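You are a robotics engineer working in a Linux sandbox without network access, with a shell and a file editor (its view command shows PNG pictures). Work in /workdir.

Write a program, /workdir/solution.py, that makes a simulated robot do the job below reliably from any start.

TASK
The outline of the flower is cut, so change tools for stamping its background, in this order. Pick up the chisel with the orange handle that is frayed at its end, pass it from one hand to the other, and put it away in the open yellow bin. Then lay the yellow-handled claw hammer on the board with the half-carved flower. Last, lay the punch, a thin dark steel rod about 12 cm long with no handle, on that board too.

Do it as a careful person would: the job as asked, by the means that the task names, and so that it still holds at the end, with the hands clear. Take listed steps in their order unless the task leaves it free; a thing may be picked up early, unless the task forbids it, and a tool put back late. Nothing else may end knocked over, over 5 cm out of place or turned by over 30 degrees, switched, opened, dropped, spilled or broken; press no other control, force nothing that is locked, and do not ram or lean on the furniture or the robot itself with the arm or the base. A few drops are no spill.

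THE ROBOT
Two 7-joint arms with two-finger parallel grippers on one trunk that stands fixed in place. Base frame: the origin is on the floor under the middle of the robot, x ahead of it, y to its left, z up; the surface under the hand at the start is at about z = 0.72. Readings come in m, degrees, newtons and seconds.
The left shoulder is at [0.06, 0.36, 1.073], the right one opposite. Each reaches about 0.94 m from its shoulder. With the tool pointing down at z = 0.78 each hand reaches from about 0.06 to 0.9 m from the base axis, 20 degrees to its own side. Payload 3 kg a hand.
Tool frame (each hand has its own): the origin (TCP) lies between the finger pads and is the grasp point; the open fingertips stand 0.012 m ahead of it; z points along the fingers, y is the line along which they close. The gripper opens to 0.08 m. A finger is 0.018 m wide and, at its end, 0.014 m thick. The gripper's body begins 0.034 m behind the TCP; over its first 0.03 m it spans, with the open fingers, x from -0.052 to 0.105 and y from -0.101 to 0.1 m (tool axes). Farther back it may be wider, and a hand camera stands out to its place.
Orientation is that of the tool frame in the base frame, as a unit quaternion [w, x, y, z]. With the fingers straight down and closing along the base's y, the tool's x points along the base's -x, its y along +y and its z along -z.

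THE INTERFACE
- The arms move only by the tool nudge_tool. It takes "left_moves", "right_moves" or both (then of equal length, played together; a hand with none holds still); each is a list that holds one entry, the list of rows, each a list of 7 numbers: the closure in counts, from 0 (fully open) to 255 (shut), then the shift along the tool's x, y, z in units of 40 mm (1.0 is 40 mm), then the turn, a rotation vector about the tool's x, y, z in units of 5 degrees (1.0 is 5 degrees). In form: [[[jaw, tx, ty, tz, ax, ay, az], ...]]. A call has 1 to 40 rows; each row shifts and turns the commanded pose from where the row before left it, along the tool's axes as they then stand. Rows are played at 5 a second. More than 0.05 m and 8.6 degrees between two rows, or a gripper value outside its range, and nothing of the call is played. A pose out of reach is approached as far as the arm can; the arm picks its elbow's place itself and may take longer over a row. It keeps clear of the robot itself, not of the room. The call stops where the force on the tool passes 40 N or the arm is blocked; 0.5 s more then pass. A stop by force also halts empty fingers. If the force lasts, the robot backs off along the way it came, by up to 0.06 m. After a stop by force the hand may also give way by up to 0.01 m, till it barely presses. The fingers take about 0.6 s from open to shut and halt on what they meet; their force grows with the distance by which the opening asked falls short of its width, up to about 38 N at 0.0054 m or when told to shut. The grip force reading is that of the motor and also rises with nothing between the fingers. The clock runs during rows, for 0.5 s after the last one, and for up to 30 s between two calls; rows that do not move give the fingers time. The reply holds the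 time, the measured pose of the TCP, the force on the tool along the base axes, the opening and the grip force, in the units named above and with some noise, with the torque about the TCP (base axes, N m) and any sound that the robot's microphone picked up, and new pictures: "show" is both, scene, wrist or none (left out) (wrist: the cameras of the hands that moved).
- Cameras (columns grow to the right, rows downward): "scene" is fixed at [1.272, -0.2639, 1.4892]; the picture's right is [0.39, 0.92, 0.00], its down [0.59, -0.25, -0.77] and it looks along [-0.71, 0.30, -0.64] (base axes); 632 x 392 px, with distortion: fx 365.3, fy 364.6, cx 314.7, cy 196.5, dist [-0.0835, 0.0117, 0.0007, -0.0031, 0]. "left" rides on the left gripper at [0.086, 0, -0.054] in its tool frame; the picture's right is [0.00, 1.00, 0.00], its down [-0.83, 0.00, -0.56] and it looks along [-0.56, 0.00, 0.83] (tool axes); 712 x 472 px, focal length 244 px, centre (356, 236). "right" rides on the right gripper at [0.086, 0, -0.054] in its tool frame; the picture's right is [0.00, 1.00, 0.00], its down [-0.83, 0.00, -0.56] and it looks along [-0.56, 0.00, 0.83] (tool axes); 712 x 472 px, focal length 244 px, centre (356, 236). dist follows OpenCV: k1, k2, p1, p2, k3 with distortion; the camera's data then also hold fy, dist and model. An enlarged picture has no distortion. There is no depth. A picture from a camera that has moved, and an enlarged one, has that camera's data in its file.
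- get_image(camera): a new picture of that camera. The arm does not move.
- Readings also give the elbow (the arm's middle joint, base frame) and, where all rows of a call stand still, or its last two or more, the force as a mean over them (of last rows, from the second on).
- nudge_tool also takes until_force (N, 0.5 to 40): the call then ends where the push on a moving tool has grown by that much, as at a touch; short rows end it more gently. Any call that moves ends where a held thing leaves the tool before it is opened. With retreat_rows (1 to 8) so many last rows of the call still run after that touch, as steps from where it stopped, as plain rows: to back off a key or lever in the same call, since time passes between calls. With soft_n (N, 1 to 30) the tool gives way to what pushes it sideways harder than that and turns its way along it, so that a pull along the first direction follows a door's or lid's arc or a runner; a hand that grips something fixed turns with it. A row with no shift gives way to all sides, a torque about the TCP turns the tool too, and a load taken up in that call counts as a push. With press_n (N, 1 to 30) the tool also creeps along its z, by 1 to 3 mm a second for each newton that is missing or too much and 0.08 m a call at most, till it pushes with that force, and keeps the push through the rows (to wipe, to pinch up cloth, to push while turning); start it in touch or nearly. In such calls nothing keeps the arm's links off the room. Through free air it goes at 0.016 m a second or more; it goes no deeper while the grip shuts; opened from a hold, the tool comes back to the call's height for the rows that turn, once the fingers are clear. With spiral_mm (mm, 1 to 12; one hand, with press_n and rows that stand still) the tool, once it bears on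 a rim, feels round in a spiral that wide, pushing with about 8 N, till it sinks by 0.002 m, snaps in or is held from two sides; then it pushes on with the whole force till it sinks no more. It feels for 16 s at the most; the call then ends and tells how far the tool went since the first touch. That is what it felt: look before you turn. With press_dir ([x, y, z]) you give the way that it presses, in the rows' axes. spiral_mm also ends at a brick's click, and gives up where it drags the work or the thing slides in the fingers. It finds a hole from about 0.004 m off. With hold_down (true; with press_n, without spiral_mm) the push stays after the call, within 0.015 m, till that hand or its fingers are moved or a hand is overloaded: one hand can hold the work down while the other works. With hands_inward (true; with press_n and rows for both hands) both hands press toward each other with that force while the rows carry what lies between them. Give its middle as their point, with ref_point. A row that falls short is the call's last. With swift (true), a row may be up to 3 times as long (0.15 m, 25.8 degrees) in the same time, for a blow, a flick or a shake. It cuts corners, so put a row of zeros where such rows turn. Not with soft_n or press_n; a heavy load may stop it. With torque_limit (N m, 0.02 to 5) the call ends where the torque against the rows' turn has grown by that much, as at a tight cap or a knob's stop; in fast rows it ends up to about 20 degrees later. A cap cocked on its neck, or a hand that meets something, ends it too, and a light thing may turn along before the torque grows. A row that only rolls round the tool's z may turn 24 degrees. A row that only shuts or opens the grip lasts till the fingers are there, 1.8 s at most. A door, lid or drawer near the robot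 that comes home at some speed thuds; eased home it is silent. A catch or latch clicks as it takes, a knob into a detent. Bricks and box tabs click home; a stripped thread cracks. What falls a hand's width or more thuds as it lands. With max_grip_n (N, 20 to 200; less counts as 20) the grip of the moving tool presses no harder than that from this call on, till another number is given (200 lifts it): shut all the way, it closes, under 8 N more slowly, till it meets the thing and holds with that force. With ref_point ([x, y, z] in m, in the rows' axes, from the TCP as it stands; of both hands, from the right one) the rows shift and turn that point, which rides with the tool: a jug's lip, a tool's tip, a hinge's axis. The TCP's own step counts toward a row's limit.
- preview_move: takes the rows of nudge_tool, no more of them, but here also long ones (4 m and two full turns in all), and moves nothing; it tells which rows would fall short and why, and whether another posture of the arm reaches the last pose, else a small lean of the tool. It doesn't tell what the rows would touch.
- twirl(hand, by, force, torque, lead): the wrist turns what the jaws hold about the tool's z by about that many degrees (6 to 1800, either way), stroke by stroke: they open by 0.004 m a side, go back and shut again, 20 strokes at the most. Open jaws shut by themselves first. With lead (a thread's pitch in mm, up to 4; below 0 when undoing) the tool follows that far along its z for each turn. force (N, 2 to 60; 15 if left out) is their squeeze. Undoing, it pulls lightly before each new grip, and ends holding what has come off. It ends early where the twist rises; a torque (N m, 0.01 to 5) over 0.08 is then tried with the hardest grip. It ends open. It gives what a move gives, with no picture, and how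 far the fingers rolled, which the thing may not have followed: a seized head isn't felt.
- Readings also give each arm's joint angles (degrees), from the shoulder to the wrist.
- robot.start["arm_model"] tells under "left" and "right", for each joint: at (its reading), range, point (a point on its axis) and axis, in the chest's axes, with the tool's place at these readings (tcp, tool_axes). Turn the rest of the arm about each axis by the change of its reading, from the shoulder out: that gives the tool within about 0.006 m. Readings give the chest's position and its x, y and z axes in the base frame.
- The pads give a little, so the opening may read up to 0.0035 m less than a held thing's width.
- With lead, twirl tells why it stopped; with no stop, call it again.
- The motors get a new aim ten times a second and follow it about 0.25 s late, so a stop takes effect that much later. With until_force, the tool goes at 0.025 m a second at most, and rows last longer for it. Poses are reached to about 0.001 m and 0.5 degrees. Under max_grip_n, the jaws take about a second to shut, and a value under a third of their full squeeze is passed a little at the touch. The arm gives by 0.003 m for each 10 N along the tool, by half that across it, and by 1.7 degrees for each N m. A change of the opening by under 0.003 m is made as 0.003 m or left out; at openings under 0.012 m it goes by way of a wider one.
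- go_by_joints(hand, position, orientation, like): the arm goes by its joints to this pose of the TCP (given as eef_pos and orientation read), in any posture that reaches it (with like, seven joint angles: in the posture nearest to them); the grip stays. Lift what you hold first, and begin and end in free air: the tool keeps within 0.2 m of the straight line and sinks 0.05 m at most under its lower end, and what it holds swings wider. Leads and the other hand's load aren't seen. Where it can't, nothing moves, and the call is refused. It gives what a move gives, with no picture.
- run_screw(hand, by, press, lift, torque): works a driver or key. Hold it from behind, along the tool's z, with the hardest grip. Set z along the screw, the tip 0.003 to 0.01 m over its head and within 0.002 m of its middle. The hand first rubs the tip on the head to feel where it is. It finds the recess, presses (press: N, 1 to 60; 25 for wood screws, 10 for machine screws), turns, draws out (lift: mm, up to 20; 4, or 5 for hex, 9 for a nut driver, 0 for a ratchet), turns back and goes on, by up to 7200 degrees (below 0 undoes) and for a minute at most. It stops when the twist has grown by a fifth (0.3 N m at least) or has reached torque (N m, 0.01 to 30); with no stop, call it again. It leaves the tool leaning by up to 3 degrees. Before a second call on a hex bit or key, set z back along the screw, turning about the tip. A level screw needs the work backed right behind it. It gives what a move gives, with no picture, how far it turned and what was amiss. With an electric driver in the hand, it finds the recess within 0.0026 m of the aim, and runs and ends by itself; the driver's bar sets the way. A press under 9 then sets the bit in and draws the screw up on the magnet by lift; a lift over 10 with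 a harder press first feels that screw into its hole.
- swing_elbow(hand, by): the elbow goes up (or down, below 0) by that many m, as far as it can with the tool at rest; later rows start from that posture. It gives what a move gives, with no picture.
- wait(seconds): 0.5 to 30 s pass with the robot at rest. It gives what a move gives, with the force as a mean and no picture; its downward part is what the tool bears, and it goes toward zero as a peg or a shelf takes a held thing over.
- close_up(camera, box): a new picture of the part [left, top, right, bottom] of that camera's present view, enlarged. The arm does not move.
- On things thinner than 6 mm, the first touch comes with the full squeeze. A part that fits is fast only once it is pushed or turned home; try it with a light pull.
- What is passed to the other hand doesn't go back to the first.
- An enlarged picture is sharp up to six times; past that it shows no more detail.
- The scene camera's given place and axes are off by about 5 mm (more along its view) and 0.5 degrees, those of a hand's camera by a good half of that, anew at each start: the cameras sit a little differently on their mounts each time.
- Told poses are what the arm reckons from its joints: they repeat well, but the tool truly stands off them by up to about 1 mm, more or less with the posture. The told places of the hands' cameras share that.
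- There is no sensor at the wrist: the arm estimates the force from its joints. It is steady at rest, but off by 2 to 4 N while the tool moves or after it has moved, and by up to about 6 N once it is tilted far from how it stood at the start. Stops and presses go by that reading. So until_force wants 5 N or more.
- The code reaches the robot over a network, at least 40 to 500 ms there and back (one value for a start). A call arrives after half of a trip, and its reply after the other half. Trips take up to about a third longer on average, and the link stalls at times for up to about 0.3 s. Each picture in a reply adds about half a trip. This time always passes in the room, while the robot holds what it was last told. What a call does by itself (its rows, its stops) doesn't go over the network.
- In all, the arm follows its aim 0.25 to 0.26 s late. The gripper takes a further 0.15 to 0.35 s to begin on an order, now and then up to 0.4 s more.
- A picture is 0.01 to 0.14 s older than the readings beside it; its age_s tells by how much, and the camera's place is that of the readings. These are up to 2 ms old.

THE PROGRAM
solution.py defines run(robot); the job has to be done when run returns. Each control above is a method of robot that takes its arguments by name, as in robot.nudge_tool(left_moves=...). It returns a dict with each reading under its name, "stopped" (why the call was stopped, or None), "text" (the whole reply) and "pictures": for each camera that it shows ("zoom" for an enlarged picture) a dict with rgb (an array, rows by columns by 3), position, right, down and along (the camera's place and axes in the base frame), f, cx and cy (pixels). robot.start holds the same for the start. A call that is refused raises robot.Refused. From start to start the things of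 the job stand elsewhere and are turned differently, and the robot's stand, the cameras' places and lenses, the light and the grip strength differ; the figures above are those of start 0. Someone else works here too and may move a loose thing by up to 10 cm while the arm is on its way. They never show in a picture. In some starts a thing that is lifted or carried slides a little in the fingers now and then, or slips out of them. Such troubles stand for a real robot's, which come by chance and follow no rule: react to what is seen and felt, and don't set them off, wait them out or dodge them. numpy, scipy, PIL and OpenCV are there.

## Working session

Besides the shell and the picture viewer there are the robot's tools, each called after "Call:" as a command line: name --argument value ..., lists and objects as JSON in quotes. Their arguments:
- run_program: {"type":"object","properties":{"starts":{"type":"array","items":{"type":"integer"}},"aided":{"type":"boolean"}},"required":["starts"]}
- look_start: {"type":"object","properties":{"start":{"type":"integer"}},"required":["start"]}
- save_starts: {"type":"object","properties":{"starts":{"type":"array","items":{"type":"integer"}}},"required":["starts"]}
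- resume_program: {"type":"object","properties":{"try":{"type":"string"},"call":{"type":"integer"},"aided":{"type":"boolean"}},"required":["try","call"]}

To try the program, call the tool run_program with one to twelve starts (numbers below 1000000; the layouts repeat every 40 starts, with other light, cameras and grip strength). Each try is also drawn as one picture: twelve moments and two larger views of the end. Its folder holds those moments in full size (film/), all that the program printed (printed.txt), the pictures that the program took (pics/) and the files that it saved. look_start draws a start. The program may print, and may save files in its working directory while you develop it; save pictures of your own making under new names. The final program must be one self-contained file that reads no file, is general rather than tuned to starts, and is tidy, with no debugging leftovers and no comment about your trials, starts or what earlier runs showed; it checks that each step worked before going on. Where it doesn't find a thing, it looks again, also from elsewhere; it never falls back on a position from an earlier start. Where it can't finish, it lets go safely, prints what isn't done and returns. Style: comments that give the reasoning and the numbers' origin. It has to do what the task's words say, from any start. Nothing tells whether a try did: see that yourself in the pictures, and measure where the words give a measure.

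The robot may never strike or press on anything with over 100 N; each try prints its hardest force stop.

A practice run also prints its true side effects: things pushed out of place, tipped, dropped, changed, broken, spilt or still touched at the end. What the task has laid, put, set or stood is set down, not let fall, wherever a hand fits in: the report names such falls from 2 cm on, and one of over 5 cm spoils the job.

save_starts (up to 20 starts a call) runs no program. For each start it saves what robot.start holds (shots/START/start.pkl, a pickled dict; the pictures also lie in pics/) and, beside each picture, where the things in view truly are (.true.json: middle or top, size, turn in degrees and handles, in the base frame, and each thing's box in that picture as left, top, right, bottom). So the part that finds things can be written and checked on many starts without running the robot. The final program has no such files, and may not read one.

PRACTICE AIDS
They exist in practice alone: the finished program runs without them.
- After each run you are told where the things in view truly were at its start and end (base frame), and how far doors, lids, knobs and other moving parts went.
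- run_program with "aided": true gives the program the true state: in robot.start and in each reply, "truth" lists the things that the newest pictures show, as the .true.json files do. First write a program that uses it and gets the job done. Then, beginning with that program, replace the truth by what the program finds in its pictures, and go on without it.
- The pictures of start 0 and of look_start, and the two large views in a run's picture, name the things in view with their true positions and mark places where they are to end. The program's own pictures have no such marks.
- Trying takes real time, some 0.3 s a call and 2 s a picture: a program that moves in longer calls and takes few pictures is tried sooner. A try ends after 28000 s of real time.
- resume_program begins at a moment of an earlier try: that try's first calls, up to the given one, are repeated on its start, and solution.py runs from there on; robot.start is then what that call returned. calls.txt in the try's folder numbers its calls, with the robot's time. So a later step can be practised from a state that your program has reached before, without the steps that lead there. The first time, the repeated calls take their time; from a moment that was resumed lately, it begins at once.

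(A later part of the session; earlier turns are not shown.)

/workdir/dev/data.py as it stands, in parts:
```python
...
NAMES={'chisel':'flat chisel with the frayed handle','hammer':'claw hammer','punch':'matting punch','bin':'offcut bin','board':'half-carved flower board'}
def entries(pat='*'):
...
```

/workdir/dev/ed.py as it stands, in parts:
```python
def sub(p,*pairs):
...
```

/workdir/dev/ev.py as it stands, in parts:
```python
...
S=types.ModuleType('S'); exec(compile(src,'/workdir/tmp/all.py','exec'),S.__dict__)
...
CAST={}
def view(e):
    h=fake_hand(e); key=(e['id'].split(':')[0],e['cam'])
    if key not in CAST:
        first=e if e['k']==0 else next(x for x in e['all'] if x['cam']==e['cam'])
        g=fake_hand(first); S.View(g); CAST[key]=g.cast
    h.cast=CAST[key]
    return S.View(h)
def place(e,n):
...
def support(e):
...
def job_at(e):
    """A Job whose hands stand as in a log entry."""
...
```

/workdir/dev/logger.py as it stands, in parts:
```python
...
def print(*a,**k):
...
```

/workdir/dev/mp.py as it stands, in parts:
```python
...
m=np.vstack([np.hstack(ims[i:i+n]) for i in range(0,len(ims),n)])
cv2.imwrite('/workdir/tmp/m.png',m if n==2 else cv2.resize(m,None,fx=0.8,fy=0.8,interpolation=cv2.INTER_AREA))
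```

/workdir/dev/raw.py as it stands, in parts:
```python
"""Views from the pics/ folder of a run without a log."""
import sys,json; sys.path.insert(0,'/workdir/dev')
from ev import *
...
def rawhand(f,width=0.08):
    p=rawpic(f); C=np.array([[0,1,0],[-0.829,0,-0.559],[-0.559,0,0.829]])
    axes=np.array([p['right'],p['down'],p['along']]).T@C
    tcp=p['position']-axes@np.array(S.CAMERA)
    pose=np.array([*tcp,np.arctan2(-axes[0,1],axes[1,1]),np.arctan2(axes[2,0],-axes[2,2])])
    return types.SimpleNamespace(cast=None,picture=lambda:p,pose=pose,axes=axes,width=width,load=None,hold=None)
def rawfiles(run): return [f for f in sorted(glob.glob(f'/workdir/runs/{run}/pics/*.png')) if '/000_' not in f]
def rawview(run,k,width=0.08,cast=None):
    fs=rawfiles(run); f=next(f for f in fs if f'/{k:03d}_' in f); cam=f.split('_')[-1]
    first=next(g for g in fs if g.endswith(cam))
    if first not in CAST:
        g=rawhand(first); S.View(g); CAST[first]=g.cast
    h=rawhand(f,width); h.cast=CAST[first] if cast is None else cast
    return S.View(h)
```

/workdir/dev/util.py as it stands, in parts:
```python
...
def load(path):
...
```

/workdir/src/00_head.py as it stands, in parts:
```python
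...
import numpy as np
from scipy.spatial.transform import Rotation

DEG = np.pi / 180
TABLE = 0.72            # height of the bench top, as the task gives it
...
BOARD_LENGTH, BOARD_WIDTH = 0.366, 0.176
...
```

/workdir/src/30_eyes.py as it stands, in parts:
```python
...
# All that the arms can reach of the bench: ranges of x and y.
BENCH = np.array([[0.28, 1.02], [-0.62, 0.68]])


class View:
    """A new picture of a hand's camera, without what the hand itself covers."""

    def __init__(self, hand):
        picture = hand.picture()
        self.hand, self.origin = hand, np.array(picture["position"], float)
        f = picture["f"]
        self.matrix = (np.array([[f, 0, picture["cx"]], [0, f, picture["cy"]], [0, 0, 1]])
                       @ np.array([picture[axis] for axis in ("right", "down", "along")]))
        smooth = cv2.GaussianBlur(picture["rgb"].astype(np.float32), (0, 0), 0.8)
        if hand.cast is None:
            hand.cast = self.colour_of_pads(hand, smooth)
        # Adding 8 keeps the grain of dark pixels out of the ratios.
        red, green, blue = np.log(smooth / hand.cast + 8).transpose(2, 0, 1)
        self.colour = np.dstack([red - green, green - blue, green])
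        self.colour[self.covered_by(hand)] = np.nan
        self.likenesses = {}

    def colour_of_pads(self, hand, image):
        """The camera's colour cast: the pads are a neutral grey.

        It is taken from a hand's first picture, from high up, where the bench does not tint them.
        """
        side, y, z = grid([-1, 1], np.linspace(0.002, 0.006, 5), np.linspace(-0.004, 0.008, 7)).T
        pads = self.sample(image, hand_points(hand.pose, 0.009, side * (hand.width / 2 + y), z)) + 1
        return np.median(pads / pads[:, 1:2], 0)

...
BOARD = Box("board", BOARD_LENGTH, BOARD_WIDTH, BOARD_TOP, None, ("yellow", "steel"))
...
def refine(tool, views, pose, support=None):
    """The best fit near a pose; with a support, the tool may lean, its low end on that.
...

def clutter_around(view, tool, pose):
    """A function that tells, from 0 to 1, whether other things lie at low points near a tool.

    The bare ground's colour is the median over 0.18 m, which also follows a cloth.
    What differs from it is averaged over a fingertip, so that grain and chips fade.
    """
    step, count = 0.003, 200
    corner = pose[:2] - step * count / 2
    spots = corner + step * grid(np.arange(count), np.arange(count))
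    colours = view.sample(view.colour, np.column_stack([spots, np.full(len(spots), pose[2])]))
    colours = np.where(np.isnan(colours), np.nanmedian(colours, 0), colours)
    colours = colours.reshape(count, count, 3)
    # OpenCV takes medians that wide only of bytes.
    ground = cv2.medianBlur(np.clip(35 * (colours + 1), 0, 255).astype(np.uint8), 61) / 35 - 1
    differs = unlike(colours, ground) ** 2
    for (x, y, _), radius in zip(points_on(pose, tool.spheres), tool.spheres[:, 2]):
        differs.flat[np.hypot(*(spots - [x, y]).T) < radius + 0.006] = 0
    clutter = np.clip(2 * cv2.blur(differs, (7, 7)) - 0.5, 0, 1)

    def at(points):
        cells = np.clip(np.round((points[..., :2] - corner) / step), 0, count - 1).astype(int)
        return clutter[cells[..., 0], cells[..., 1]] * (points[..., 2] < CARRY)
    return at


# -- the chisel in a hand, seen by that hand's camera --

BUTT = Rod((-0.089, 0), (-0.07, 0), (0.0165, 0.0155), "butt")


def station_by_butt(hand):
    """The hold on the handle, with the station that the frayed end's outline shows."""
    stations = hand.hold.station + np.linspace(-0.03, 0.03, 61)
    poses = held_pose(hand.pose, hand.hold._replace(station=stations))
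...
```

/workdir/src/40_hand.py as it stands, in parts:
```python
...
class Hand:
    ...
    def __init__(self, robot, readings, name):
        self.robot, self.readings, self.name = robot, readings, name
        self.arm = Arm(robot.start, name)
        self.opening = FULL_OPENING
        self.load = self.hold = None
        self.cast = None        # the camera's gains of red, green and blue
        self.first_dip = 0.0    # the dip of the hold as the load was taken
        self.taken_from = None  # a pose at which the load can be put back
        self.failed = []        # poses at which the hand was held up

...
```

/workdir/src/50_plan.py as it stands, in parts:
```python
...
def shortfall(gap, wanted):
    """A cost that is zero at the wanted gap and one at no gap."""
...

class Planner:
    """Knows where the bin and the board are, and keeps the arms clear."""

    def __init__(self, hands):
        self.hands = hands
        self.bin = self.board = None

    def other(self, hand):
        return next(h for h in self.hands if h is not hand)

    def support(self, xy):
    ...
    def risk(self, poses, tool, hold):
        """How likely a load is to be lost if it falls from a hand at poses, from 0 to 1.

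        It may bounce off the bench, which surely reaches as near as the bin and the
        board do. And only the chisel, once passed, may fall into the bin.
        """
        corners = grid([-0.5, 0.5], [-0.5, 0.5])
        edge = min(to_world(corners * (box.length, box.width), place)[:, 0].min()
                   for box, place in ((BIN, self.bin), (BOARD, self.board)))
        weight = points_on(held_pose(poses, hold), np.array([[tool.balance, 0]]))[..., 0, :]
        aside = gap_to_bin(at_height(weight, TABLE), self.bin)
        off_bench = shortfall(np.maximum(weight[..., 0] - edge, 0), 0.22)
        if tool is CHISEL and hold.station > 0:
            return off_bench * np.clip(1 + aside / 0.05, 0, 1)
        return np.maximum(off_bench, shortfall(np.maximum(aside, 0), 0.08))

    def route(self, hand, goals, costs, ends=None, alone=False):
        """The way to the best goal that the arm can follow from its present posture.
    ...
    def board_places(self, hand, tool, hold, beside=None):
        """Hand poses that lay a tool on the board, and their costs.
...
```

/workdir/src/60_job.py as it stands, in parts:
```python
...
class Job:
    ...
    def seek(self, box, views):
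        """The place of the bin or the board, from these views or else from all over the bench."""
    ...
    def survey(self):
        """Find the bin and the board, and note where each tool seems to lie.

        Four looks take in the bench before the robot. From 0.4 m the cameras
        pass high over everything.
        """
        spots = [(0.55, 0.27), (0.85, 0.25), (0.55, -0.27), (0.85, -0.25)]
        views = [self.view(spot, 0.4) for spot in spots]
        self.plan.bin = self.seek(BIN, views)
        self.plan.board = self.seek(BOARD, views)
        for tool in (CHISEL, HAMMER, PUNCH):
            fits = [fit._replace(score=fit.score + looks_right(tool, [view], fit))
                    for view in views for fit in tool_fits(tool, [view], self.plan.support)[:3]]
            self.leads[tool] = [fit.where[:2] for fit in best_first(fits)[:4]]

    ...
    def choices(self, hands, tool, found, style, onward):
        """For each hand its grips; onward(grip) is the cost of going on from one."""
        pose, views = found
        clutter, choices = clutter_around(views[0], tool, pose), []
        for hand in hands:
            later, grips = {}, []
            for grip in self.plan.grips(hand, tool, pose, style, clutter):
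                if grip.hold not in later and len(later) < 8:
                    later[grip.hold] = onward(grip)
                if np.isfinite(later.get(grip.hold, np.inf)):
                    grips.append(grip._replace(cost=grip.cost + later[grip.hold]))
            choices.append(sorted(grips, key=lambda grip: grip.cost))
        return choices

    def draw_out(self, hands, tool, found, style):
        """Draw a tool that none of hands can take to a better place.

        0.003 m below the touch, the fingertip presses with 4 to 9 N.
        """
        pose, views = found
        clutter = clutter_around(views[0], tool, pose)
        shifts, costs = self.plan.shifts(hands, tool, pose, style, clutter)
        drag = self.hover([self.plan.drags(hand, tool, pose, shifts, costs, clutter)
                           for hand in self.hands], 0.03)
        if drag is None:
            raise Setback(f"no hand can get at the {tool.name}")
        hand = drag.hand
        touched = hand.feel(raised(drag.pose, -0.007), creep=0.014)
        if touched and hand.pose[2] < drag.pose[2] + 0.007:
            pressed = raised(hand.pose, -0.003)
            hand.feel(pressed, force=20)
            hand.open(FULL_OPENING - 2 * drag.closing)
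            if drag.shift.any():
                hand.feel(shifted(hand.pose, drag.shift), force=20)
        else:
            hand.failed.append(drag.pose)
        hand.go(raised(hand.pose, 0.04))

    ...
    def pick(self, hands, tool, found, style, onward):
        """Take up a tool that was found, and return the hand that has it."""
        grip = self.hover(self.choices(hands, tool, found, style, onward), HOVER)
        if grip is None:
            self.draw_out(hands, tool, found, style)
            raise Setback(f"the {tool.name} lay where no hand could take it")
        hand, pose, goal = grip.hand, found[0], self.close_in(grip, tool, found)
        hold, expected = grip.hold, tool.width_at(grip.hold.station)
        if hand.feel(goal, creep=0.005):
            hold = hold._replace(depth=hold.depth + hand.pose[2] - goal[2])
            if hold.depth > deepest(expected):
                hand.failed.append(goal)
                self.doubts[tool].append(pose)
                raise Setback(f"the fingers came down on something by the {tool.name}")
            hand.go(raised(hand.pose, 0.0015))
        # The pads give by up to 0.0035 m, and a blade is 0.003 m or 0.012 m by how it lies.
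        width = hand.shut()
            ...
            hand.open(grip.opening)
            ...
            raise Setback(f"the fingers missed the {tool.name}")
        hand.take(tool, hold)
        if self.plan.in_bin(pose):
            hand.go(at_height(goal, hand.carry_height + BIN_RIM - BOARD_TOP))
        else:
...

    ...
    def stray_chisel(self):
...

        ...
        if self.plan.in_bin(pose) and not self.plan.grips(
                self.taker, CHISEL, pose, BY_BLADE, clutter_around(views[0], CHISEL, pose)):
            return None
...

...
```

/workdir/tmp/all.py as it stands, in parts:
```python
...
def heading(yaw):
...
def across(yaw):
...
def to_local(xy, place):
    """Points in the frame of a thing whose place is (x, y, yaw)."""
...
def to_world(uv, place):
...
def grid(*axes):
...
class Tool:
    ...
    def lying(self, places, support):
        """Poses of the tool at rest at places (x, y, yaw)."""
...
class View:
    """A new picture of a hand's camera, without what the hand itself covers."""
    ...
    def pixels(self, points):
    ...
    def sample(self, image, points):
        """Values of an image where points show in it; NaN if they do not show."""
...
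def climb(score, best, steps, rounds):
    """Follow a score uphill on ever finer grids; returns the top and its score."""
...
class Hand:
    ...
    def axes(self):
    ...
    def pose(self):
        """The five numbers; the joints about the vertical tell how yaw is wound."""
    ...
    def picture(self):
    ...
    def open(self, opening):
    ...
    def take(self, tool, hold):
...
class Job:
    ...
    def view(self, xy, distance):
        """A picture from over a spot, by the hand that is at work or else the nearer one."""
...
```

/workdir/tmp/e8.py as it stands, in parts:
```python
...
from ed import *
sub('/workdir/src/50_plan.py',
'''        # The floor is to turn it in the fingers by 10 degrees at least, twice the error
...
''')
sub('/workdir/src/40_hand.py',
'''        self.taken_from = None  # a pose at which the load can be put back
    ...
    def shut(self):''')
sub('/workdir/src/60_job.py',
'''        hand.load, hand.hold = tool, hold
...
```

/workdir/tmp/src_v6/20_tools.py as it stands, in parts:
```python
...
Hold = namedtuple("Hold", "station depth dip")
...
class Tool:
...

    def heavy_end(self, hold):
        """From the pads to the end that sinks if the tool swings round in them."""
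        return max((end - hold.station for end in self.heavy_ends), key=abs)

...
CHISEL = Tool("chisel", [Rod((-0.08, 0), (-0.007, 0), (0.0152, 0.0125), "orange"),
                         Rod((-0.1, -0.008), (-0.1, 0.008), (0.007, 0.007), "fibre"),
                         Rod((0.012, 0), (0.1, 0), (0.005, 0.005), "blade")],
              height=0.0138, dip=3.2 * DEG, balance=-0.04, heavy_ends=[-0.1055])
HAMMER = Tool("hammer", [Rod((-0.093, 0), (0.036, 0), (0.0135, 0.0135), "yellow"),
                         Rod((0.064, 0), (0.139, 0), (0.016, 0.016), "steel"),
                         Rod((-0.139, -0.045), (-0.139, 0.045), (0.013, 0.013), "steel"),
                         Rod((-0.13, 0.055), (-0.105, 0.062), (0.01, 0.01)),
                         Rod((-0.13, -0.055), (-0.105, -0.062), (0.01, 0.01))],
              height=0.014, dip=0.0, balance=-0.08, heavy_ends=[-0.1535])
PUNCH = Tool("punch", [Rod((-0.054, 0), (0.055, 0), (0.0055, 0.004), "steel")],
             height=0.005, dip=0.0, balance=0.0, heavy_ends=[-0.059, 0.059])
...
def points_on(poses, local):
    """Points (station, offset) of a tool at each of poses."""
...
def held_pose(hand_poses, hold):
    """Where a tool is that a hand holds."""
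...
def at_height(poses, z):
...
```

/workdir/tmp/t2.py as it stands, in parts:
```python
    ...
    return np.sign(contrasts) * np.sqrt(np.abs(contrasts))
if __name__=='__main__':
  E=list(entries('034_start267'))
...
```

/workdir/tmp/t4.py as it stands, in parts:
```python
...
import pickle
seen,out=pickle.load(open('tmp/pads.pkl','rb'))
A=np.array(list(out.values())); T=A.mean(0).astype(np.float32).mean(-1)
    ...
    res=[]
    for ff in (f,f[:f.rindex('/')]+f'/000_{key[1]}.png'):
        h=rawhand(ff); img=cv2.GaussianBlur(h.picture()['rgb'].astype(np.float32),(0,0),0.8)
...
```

View /workdir/runs/037_start413/film.png

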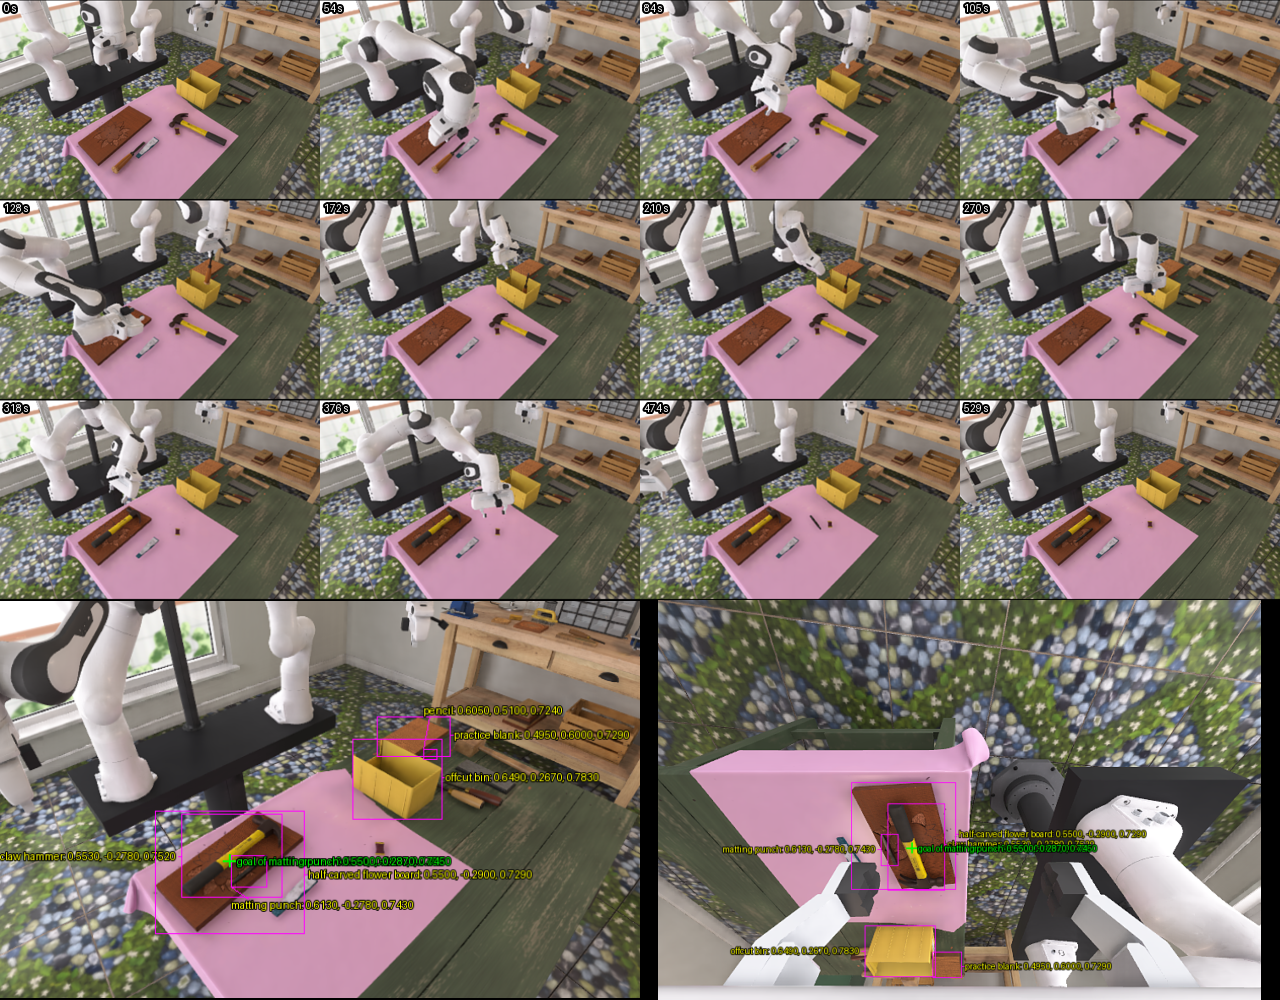

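```bash
cd /workdir; ls runs/037_start413/pics/*.png | xargs -n1 basename | sed 's/.png//' | tail -n +39 | tr '\n' ' '; echo; awk '$2>330' runs/037_start413/calls.txt | grep -n -E "wait|get_image" | cut -d: -f2 | tr '\n' ';'; python3 - <<'E'
import sys; sys.path.insert(0,'/workdir/dev')
from raw import *
fs=rawfiles('037_start413')[35:]
ims=[]
for f in fs:
    h=rawhand(f); v=S.View(h); rgb=h.picture()['rgb']
    pts=S.grid(np.arange(0.55,0.95,0.002),np.arange(-0.25,0.25,0.002),[0.725])
    im=v.sample(rgb,pts).reshape(200,250,3).copy(); im[np.isnan(v.sample(v.colour,pts)[:,0]).reshape(200,250)]=0
    cv2.putText(im,f.split('/')[-1][:5],(3,14),0,0.5,(255,255,255),1); ims.append(im)
while len(ims)%7: ims.append(0*im)
cv2.imwrite('/workdir/tmp/m.png',np.vstack([np.hstack(ims[i:i+7]) for i in range(0,len(ims),7)])[:,:,::-1])
E
```

```text
146_right 148_right 150_right 152_right 154_right 157_right 159_right 161_right 163_right 165_right 167_right 170_right 172_right 174_right 176_right 178_right 180_right 185_left 187_left 191_left 193_left 196_left 198_left 202_left 204_left 212_left 214_left 218_left 220_left 230_right 232_right 235_right 237_right 244_right 251_right 
127 331.2 s get_image;129 335.8 s get_image;131 337.9 s get_image;133 343.2 s get_image;135 345.4 s get_image;137 350.2 s get_image;139 352.3 s get_image;141 357.9 s get_image;143 360.1 s get_image;145 366.6 s get_image;147 368.8 s get_image;149 374.2 s get_image;151 376.5 s get_image;155 390.2 s get_image;157 393.2 s get_image;160 404.9 s get_image;162 406.8 s get_image;165 412.0 s get_image;167 413.9 s get_image;170 424.1 s get_image;172 426.0 s get_image;177 435.7 s wait;180 440.6 s get_image;182 442.7 s get_image;185 451.4 s get_image;187 453.3 s get_image;193 468.8 s wait;196 478.9 s get_image;198 481.0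 s get_image;201 495.3 s get_image;203 497.1 s get_image;209 509.5 s get_image;216 525.1 s get_image;
```

View /workdir/tmp/m.png

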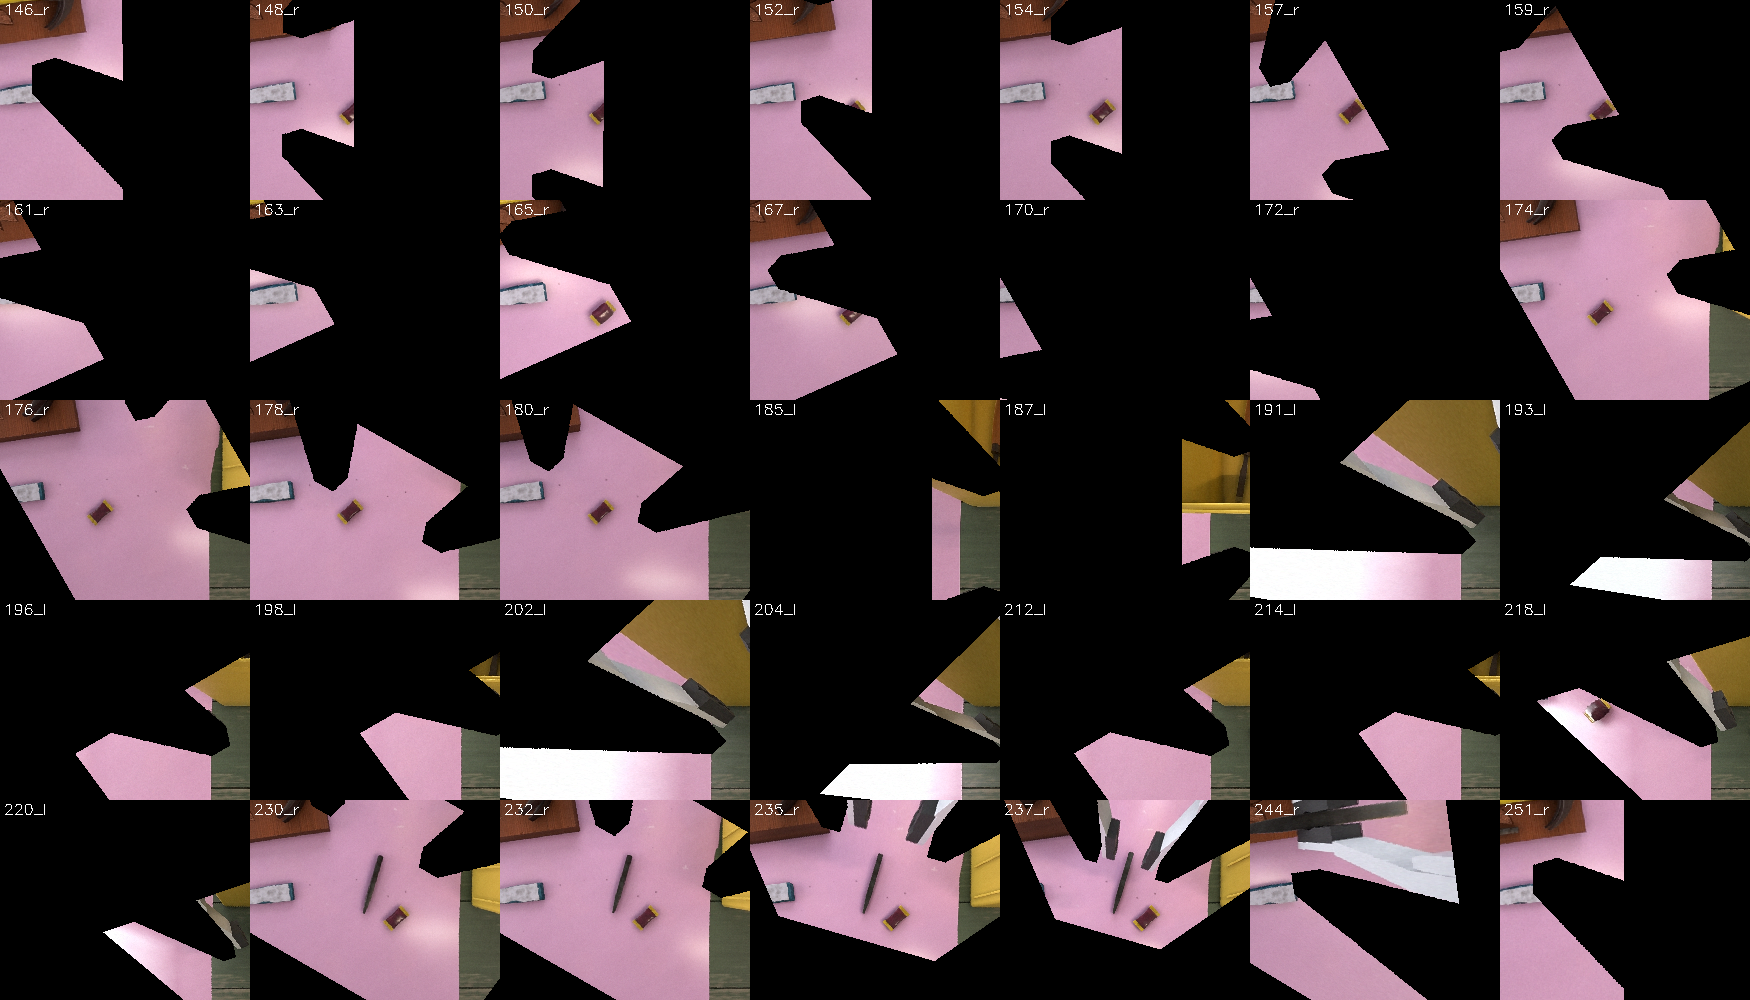

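```bash
cd /workdir; cat > tmp/t5.py <<'E'
import sys; sys.path.insert(0,'/workdir/dev')
from raw import *
import pickle
seen,out=pickle.load(open('tmp/pads.pkl','rb'))
grid,hand_points=S.grid,S.hand_points
def mount(view,hand,image,X=0.009,Y=0.008,Z=-0.006):
    light=np.log(image[...,1]+8)
    edge=np.vstack([np.linspace([X,Z+0.015],[X,Z+0.002],8),np.linspace([X-0.002,Z],[X-0.015,Z],8)])
    side,k,off=grid([-1,1],np.arange(16),[-0.002,-0.0007,0.0007,0.002]).T; k=k.astype(int)
    points=hand_points(hand.pose,edge[k,0],side*(hand.width/2+Y+off),edge[k,1])
    def score(shifts): return view.sample(light,points-(shifts@hand.axes.T)[:,None])@np.sign(off)/len(off)*2
    shifts=grid(*[np.linspace(-0.015,0.015,21)]*3)
    return S.climb(score,shifts[score(shifts).argmax()],[0.001]*3,6),points
if __name__=='__main__':
  R=[];ims=[]
  for i,(key,f) in enumerate(seen.items()):
    row=[key[0],key[1]=='right']
    for ff in (f,f[:f.rindex('/')]+f'/000_{key[1]}.png'):
        h=rawhand(ff); v=S.View(h); img=cv2.GaussianBlur(h.picture()['rgb'].astype(np.float32),(0,0),0.8)
        fit,pts=mount(v,h,img); row+=[*fit.where*1000,fit.score]
    R.append(row)
    if i%50==0 or key==(414,'right'):
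        px=v.pixels(pts-h.axes@fit.where); c=px[:64].mean(0).astype(int)-[45,50]
        big=cv2.resize(h.picture()['rgb'][c[1]:c[1]+100,c[0]:c[0]+100],None,fx=3,fy=3)
        for q in px: cv2.circle(big,tuple(((q-c)*3).astype(int)),1,(0,255,0),-1)
        ims.append(big)
  R=np.array(R); print('mean',R[:,2:].mean(0),'\nstd',R[:,2:].std(0),'\nmin',R[:,2:].min(0),'\nmax',R[:,2:].max(0)); d=R[:,2:5]-R[:,6:9]; print('diff',d.mean(0),d.std(0),np.abs(d).max(0))
  cv2.imwrite('tmp/m.png',np.hstack(ims)[:,:,::-1])
E
python3 tmp/t5.py
```

```text
mean [-1.64  0.02 -0.66  1.06 -1.63  0.02 -0.68  1.06] 
std [2.42 1.86 3.05 0.04 2.4  1.85 3.04 0.04] 
min [-7.75 -5.25 -9.    0.96 -7.5  -5.25 -9.    0.93] 
max [4.25 5.25 8.5  1.15 4.5  5.25 8.25 1.16]
diff [-0.    0.    0.02] [0.19 0.11 0.11] [0.62 0.38 0.38]
```

View /workdir/tmp/m.png

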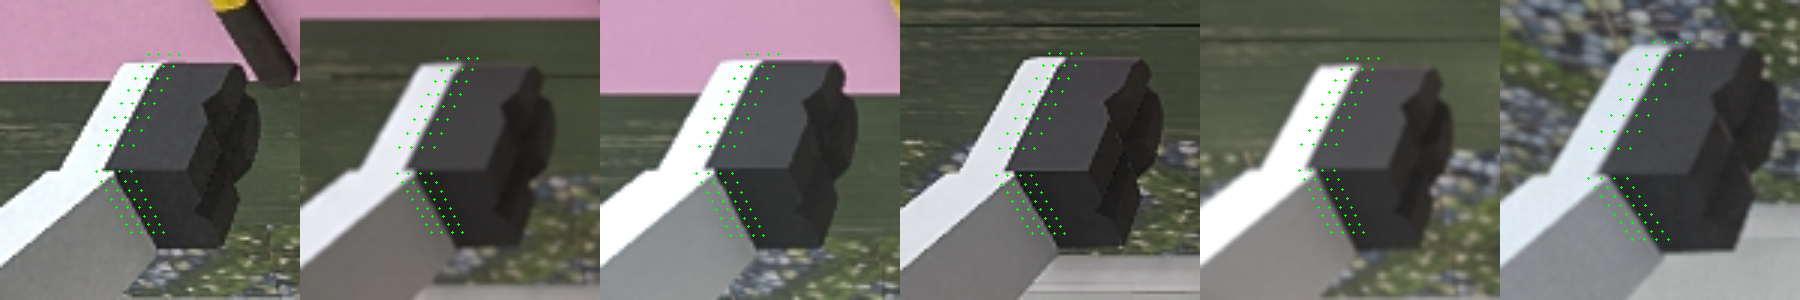

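```bash
cd /workdir; python3 - <<'E'
import sys; sys.path.insert(0,'dev')
from ed import *
sub('src/30_eyes.py',
'''        if hand.cast is None:
            hand.cast = self.colour_of_pads(hand, smooth)
''','''        # A hand's first picture is taken from high up, where the bench does not tint the pads.
        if hand.mount is None:
            hand.mount = self.offset_by_pads(hand, smooth)
        self.origin += hand.axes @ hand.mount
        if hand.cast is None:
            hand.cast = self.colour_of_pads(hand, smooth)
''',
'''    def colour_of_pads(self, hand, image):
        """The camera's colour cast: the pads are a neutral grey.

        It is taken from a hand's first picture, from high up, where the bench does not tint them.
        """
        side, y, z = grid([-1, 1], np.linspace(0.002, 0.006, 5), np.linspace(-0.004, 0.008, 7)).T
''','''    def offset_by_pads(self, hand, image):
        """How far the camera sits off its told place, along the tool's axes.

        That is some 0.003 m each way, so 0.015 m are searched. Each dark pad meets
        its white finger along two edges, 0.008 m from its face, whatever lies behind.
        """
        x, z = np.vstack([np.linspace(PAD_CORNER + [0, 0.012], PAD_CORNER + [0, 0.002], 8),
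                          np.linspace(PAD_CORNER - [0.002, 0], PAD_CORNER - [0.015, 0], 8)]).T
        side, outward = grid([-1, 1], [-0.002, -0.0007, 0.0007, 0.002]).T[..., None]
        points = hand_points(hand.pose, x, side * (hand.width / 2 + 0.008 + outward), z)
        light = np.log(image[..., 1] + 8)

        def score(offsets):
            seen = self.sample(light, points - (offsets @ hand.axes.T)[:, None, None])
            return (seen * np.sign(outward)).sum((1, 2))
        offsets = grid(*[np.linspace(-0.015, 0.015, 21)] * 3)
        return climb(score, offsets[score(offsets).argmax()], [0.001] * 3, 6).where

    def colour_of_pads(self, hand, image):
        """The camera's colour cast: the pads are a neutral grey."""
        side, y, z = grid([-1, 1], np.linspace(0.002, 0.006, 5), np.linspace(-0.003, 0.005, 7)).T
''')
sub('src/30_eyes.py',
'''BENCH = np.array([[0.28, 1.02], [-0.62, 0.68]])
''','''BENCH = np.array([[0.28, 1.02], [-0.62, 0.68]])

# x and z of the pads' rear corner on the camera's side, as the cameras see it on average.
PAD_CORNER = np.array([0.0106, -0.0053])
''')
sub('src/40_hand.py',
'''        self.cast = None        # the camera's gains of red, green and blue
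''','''        self.mount = None       # how far the camera sits off its told place
        self.cast = None        # and its gains of red, green and blue
''')
sub('dev/ev.py','SimpleNamespace(cast=None,picture','SimpleNamespace(cast=None,mount=None,picture',
'CAST[key]=g.cast\n    h.cast=CAST[key]','CAST[key]=g.cast,g.mount\n    h.cast,h.mount=CAST[key]\n    if NOCAL: h.mount=np.zeros(3)','CAST={}','CAST={}; NOCAL=[]')
sub('dev/raw.py','SimpleNamespace(cast=None,','SimpleNamespace(cast=None,mount=None,','CAST[first]=g.cast','CAST[first]=g.cast,g.mount','h.cast=CAST[first] if cast is None else cast','h.cast,h.mount=CAST[first]')
E
cat > tmp/t6.py <<'E'
import sys; sys.path.insert(0,'/workdir/dev')
from ev import *
import ev,collections,pickle
R=collections.defaultdict(list)
for e in entries('03[1-4]*'):
    why=e['why'].split('<')
    if not(why[0] in('close_in','pick') or (why[0]=='two_views' and 'search' in why)): continue
    h=e['hands'][e['cam']=='right']
    if h['load'] or e['bin'] is None: continue
    sup=support(e); vs=[]
    for nocal in ([1],[]):
        ev.NOCAL[:]=nocal; vs.append(view(e))
    for n,tool in (('chisel',S.CHISEL),('hammer',S.HAMMER),('punch',S.PUNCH)):
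        if NAMES[n] not in e['seen']: continue
        t=e['truth'][NAMES[n]]; p=place(e,n)
        if abs(t['centre'][2]-0.72-tool.height)>0.002: continue
        if np.linalg.norm(p[:2]-(h['pose'][:2] if why[0]!='two_views' else vs[0].origin[:2]))>0.13: continue
        row=[]
        for v in vs:
            f=S.refine(tool,[v],tool.lying(p,0.72)); d=np.r_[f.where[:2]-p[:2]]
            row+=[*S.to_local(f.where,p)*1000,*(np.array([d@S.heading(h['pose'][3]),d@S.across(h['pose'][3])])*1000),f.score]
        R[n,'far' if why[0]=='two_views' else 'near'].append(row)
for k,r in sorted(R.items()):
    r=np.array(r); r=r[(np.abs(r[:,[0,1,5,6]])<20).all(1)]
    print(k,len(r)); 
    for name,c in (('  before',0),('  after ',5)): print(name,'along/across/hand-x/hand-y/score mean',r[:,c:c+5].mean(0),'std',r[:,c:c+5].std(0))
E
time python3 tmp/t6.py
```

```text
('chisel', 'far') 55
  before along/across/hand-x/hand-y/score mean [-0.92 -0.58  0.31 -0.65  0.74] std [3.12 2.33 2.4  3.18 0.05]
  after  along/across/hand-x/hand-y/score mean [-1.02 -0.2   0.34  0.01  0.74] std [1.96 1.22 1.26 2.16 0.06]
('chisel', 'near') 101
  before along/across/hand-x/hand-y/score mean [ 2.37 -0.12  2.61 -0.32  0.66] std [3.87 1.7  3.7  1.69 0.08]
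  after  along/across/hand-x/hand-y/score mean [2.3  0.15 2.6  0.17 0.66] std [3.18 0.9  2.95 0.86 0.08]
('hammer', 'far') 32
  before along/across/hand-x/hand-y/score mean [ 0.46 -0.37  0.06  0.24  0.69] std [2.22 1.83 2.12 2.02 0.03]
  after  along/across/hand-x/hand-y/score mean [ 0.92  0.48 -0.12 -0.41  0.69] std [1.8  1.74 1.78 2.   0.03]
('hammer', 'near') 76
  before along/across/hand-x/hand-y/score mean [ 0.76 -0.34  2.81  0.01  0.54] std [4.21 2.05 3.23 2.08 0.07]
  after  along/across/hand-x/hand-y/score mean [ 0.8   0.03  2.23 -0.33  0.54] std [3.19 1.58 2.42 1.55 0.07]
('punch', 'far') 63
  before along/across/hand-x/hand-y/score mean [-1.28 -0.25 -0.15  0.88  0.73] std [2.54 2.48 2.55 2.64 0.07]
  after  along/across/hand-x/hand-y/score mean [-0.6  -0.38 -0.24  0.63  0.73] std [1.7  1.82 1.8  1.74 0.07]
('punch', 'near') 114
  before along/across/hand-x/hand-y/score mean [-0.95 -0.53  1.23 -0.09  0.69] std [2.59 2.95 2.98 2.49 0.13]
  after  along/across/hand-x/hand-y/score mean [-0.69 -0.34  0.69  0.23  0.69] std [2.49 1.76 2.46 1.82 0.13]
real	1m40.987s
user	1m37.937s
sys	0m2.785s
```

```bash
cd /workdir; python3 - <<'E'
import sys; sys.path.insert(0,'dev')
from ed import *
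sub('src/00_head.py','from scipy.spatial.transform import Rotation\n','from scipy.spatial import KDTree\nfrom scipy.spatial.transform import Rotation\n')
sub('src/30_eyes.py',
'''def clutter_around(view, tool, pose):
    """A function that tells, from 0 to 1, whether other things lie at low points near a tool.
''','''def clutter_around(view, pose, tool=None):
    """A function that tells, from 0 to 1, whether things other than a tool lie at low points.
''',
'''    The bare ground's colour is the median over 0.18 m, which also follows a cloth.
    What differs from it is averaged over a fingertip, so that grain and chips fade.
''','''    It holds within 0.3 m of the pose. The bare ground's colour is the median over
    0.18 m, which also follows a cloth. What differs from it is averaged over a
    fingertip, so that grain and chips fade.
''',
'''    for (x, y, _), radius in zip(points_on(pose, tool.spheres), tool.spheres[:, 2]):
        differs.flat[np.hypot(*(spots - [x, y]).T) < radius + 0.006] = 0
''','''    if tool:
        differs.flat[tool.gap(pose, spots) < 0.006] = 0
''',
'''    return at


''','''    return at


def loose_spots(view):
    """The spots on the bench under a view, 0.01 m apart, at which something lies."""
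    below = at_height(view.origin, TABLE)
    spots = below + grid(*[np.linspace(-0.25, 0.25, 51)] * 2, [0])
    return spots[clutter_around(view, below)(spots) > 0.8, :2]


''')
sub('src/20_tools.py',
'''    def heavy_end(self, hold):
''','''    def gap(self, pose, spots):
        """How far spots are from the outline of the tool at a pose, seen from above."""
        apart = spots[:, None] - points_on(pose, self.spheres)[:, :2]
        return (np.linalg.norm(apart, axis=-1) - self.spheres[:, 2]).min(1)

    def heavy_end(self, hold):
''')
sub('src/50_plan.py',
'''    """Knows where the bin and the board are, and keeps the arms clear."""
''','''    """Knows where the bin, the board and loose things are, and keeps the arms clear."""
''',
'''        self.bin = self.board = None
''','''        self.bin = self.board = None
        self.loose = np.zeros((0, 2))
''',
'''        """How likely a load is to be lost if it falls from a hand at poses, from 0 to 1.

        It may bounce off the bench, which surely reaches as near as the bin and the
        board do. And only the chisel, once passed, may fall into the bin.
''','''        """How likely a load is to do harm if it falls from a hand at poses, from 0 to 1.

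        It may bounce off the bench, which surely reaches as near as the bin and the
        board do. Only the chisel, once passed, may fall into the bin. And what it
        strikes may be knocked away, which is taken as half as likely.
''',
'''        if tool is CHISEL and hold.station > 0:
            return off_bench * np.clip(1 + aside / 0.05, 0, 1)
        return np.maximum(off_bench, shortfall(np.maximum(aside, 0), 0.08))
''','''        outline = points_on(held_pose(poses, hold), tool.spheres[::2])[..., :2]
        strikes = 0.5 * shortfall(KDTree(self.loose).query(outline)[0].min(-1), 0.06)
        if tool is CHISEL and hold.station > 0:
            return np.maximum(off_bench, strikes) * np.clip(1 + aside / 0.05, 0, 1)
        return np.max([off_bench, strikes, shortfall(np.maximum(aside, 0), 0.08)], 0)
''')
sub('src/60_job.py',
'''        self.plan.board = self.seek(BOARD, views)
''','''        self.plan.board = self.seek(BOARD, views)
        loose = np.vstack([loose_spots(view) for view in views])
        off_board = np.abs(to_local(loose, self.plan.board)) - [BOARD_LENGTH / 2, BOARD_WIDTH / 2]
        self.plan.loose = loose[off_board.max(1) > 0.025]
''',
'clutter, choices = clutter_around(views[0], tool, pose), []','clutter, choices = clutter_around(views[0], pose, tool), []',
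'clutter = clutter_around(views[0], tool, pose)\n        shifts','clutter = clutter_around(views[0], pose, tool)\n        shifts',
'clutter_around(views[0], CHISEL, pose)','clutter_around(views[0], pose, CHISEL)',
'''        hand.take(tool, hold)
''','''        hand.take(tool, hold)
        self.plan.loose = self.plan.loose[tool.gap(pose, self.plan.loose) > 0.02]
''')
E
cat > tmp/t7.py <<'E'
import sys; sys.path.insert(0,'/workdir/dev')
from ev import *
import itertools
def paths(start,way):
    c=np.vstack([start,way]); return np.vstack([np.linspace(a,b,int(np.linalg.norm((b-a)[:3])/0.01)+2)[1:] for a,b in zip(c,c[1:])])
ims=[];R=[]
for run,E in itertools.groupby(entries('03[34]*'),lambda e:e['id'].split(':')[0]):
    E=list(E)
    ks=[k for k,e in enumerate(E) if e['why'].startswith(('close_in<pick<lay','pick<lay')) and np.linalg.norm(place(e,'punch')[:2]-e['hands'][e['cam']=='right']['pose'][:2])<0.06 and e['hands'][e['cam']=='right']['pose'][2]<0.79]
    if not ks: continue
    e=E[ks[0]]; job=job_at(e); h=job.hands[e['cam']=='right']; P=job.plan
    loose=np.vstack([S.loose_spots(view(x)) for x in E[:4]])
    loose=loose[(np.abs(S.to_local(loose,P.board))-[S.BOARD_LENGTH/2,S.BOARD_WIDTH/2]).max(1)>0.025]
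    for n,t in (('chisel',S.CHISEL),('hammer',S.HAMMER),('punch',S.PUNCH)): loose=loose[t.gap(t.lying(place(E[3],n),0.72),loose)>0.02]
    p=S.PUNCH.lying(place(e,'punch'),0.72); st=(h.pose[:2]-p[:2])@S.heading(h.pose[3])
    h.load,h.hold=S.PUNCH,S.Hold(st,0.009,-h.pose[4])
    ham=S.HAMMER.lying(place(e,'hammer'),S.BOARD_TOP)
    poses,costs=P.board_places(h,S.PUNCH,h.hold,ham)
    h0=E[3]['truth'][NAMES['hammer']]['centre']; sweet=np.array(h0[:2])+[-0.076,-0.089]; pad=np.array(h0[:2])+[-0.109,-0.26]
    im=np.full((320,400,3),255,np.uint8); px=lambda q:tuple(np.int32([(q[1]+0.5)*400,(q[0]-0.25)*400]))
    for q in loose: cv2.circle(im,px(q),2,(150,150,150),-1)
    for pl,b in ((P.bin,S.BIN),(P.board,S.BOARD)): cv2.polylines(im,[np.array([px(q) for q in S.to_world(np.array([[-1,-1],[-1,1],[1,1],[1,-1]])*[b.length/2,b.width/2],pl)])],True,(0,0,0))
    cv2.circle(im,px(sweet),6,(255,0,255),1); row=[]
    for lo,col in ((np.zeros((0,2)),(0,0,255)),(loose,(0,160,0))):
        P.loose=lo; t0=time.time()
        try: i,way=P.route(h,S.at_height(poses,h.carry_height+0.01),costs,poses)
        except S.Setback: row+=[np.nan]*4; continue
        dt=time.time()-t0; path=paths(h.pose,way); held=S.held_pose(path,h.hold); P.loose=np.zeros((0,2))
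        pts=S.points_on(held,S.PUNCH.spheres)[...,:2]
        row+=[len(path),(np.linalg.norm(pts-sweet,axis=-1).min(1)<0.03).sum(),P.risk(path,S.PUNCH,h.hold).sum(),dt]
        cv2.polylines(im,[np.array([px(q) for q in held])],False,col,2)
    R.append(row); ims.append(im)
R=np.array(R); print('len, cm over sweet, other risk, cpu: before / after\n',np.nanmean(R,0))
ims=ims[:12]; cv2.imwrite('tmp/m.png',np.vstack([np.hstack(ims[i:i+4]) for i in range(0,12,4)]))
E
time python3 tmp/t7.py
```

```text
len, cm over sweet, other risk, cpu: before / after
 [67.44  1.69  3.86  0.62 67.88  2.    3.85  0.64]
real	2m35.448s
user	2m29.847s
sys	0m5.564s
```

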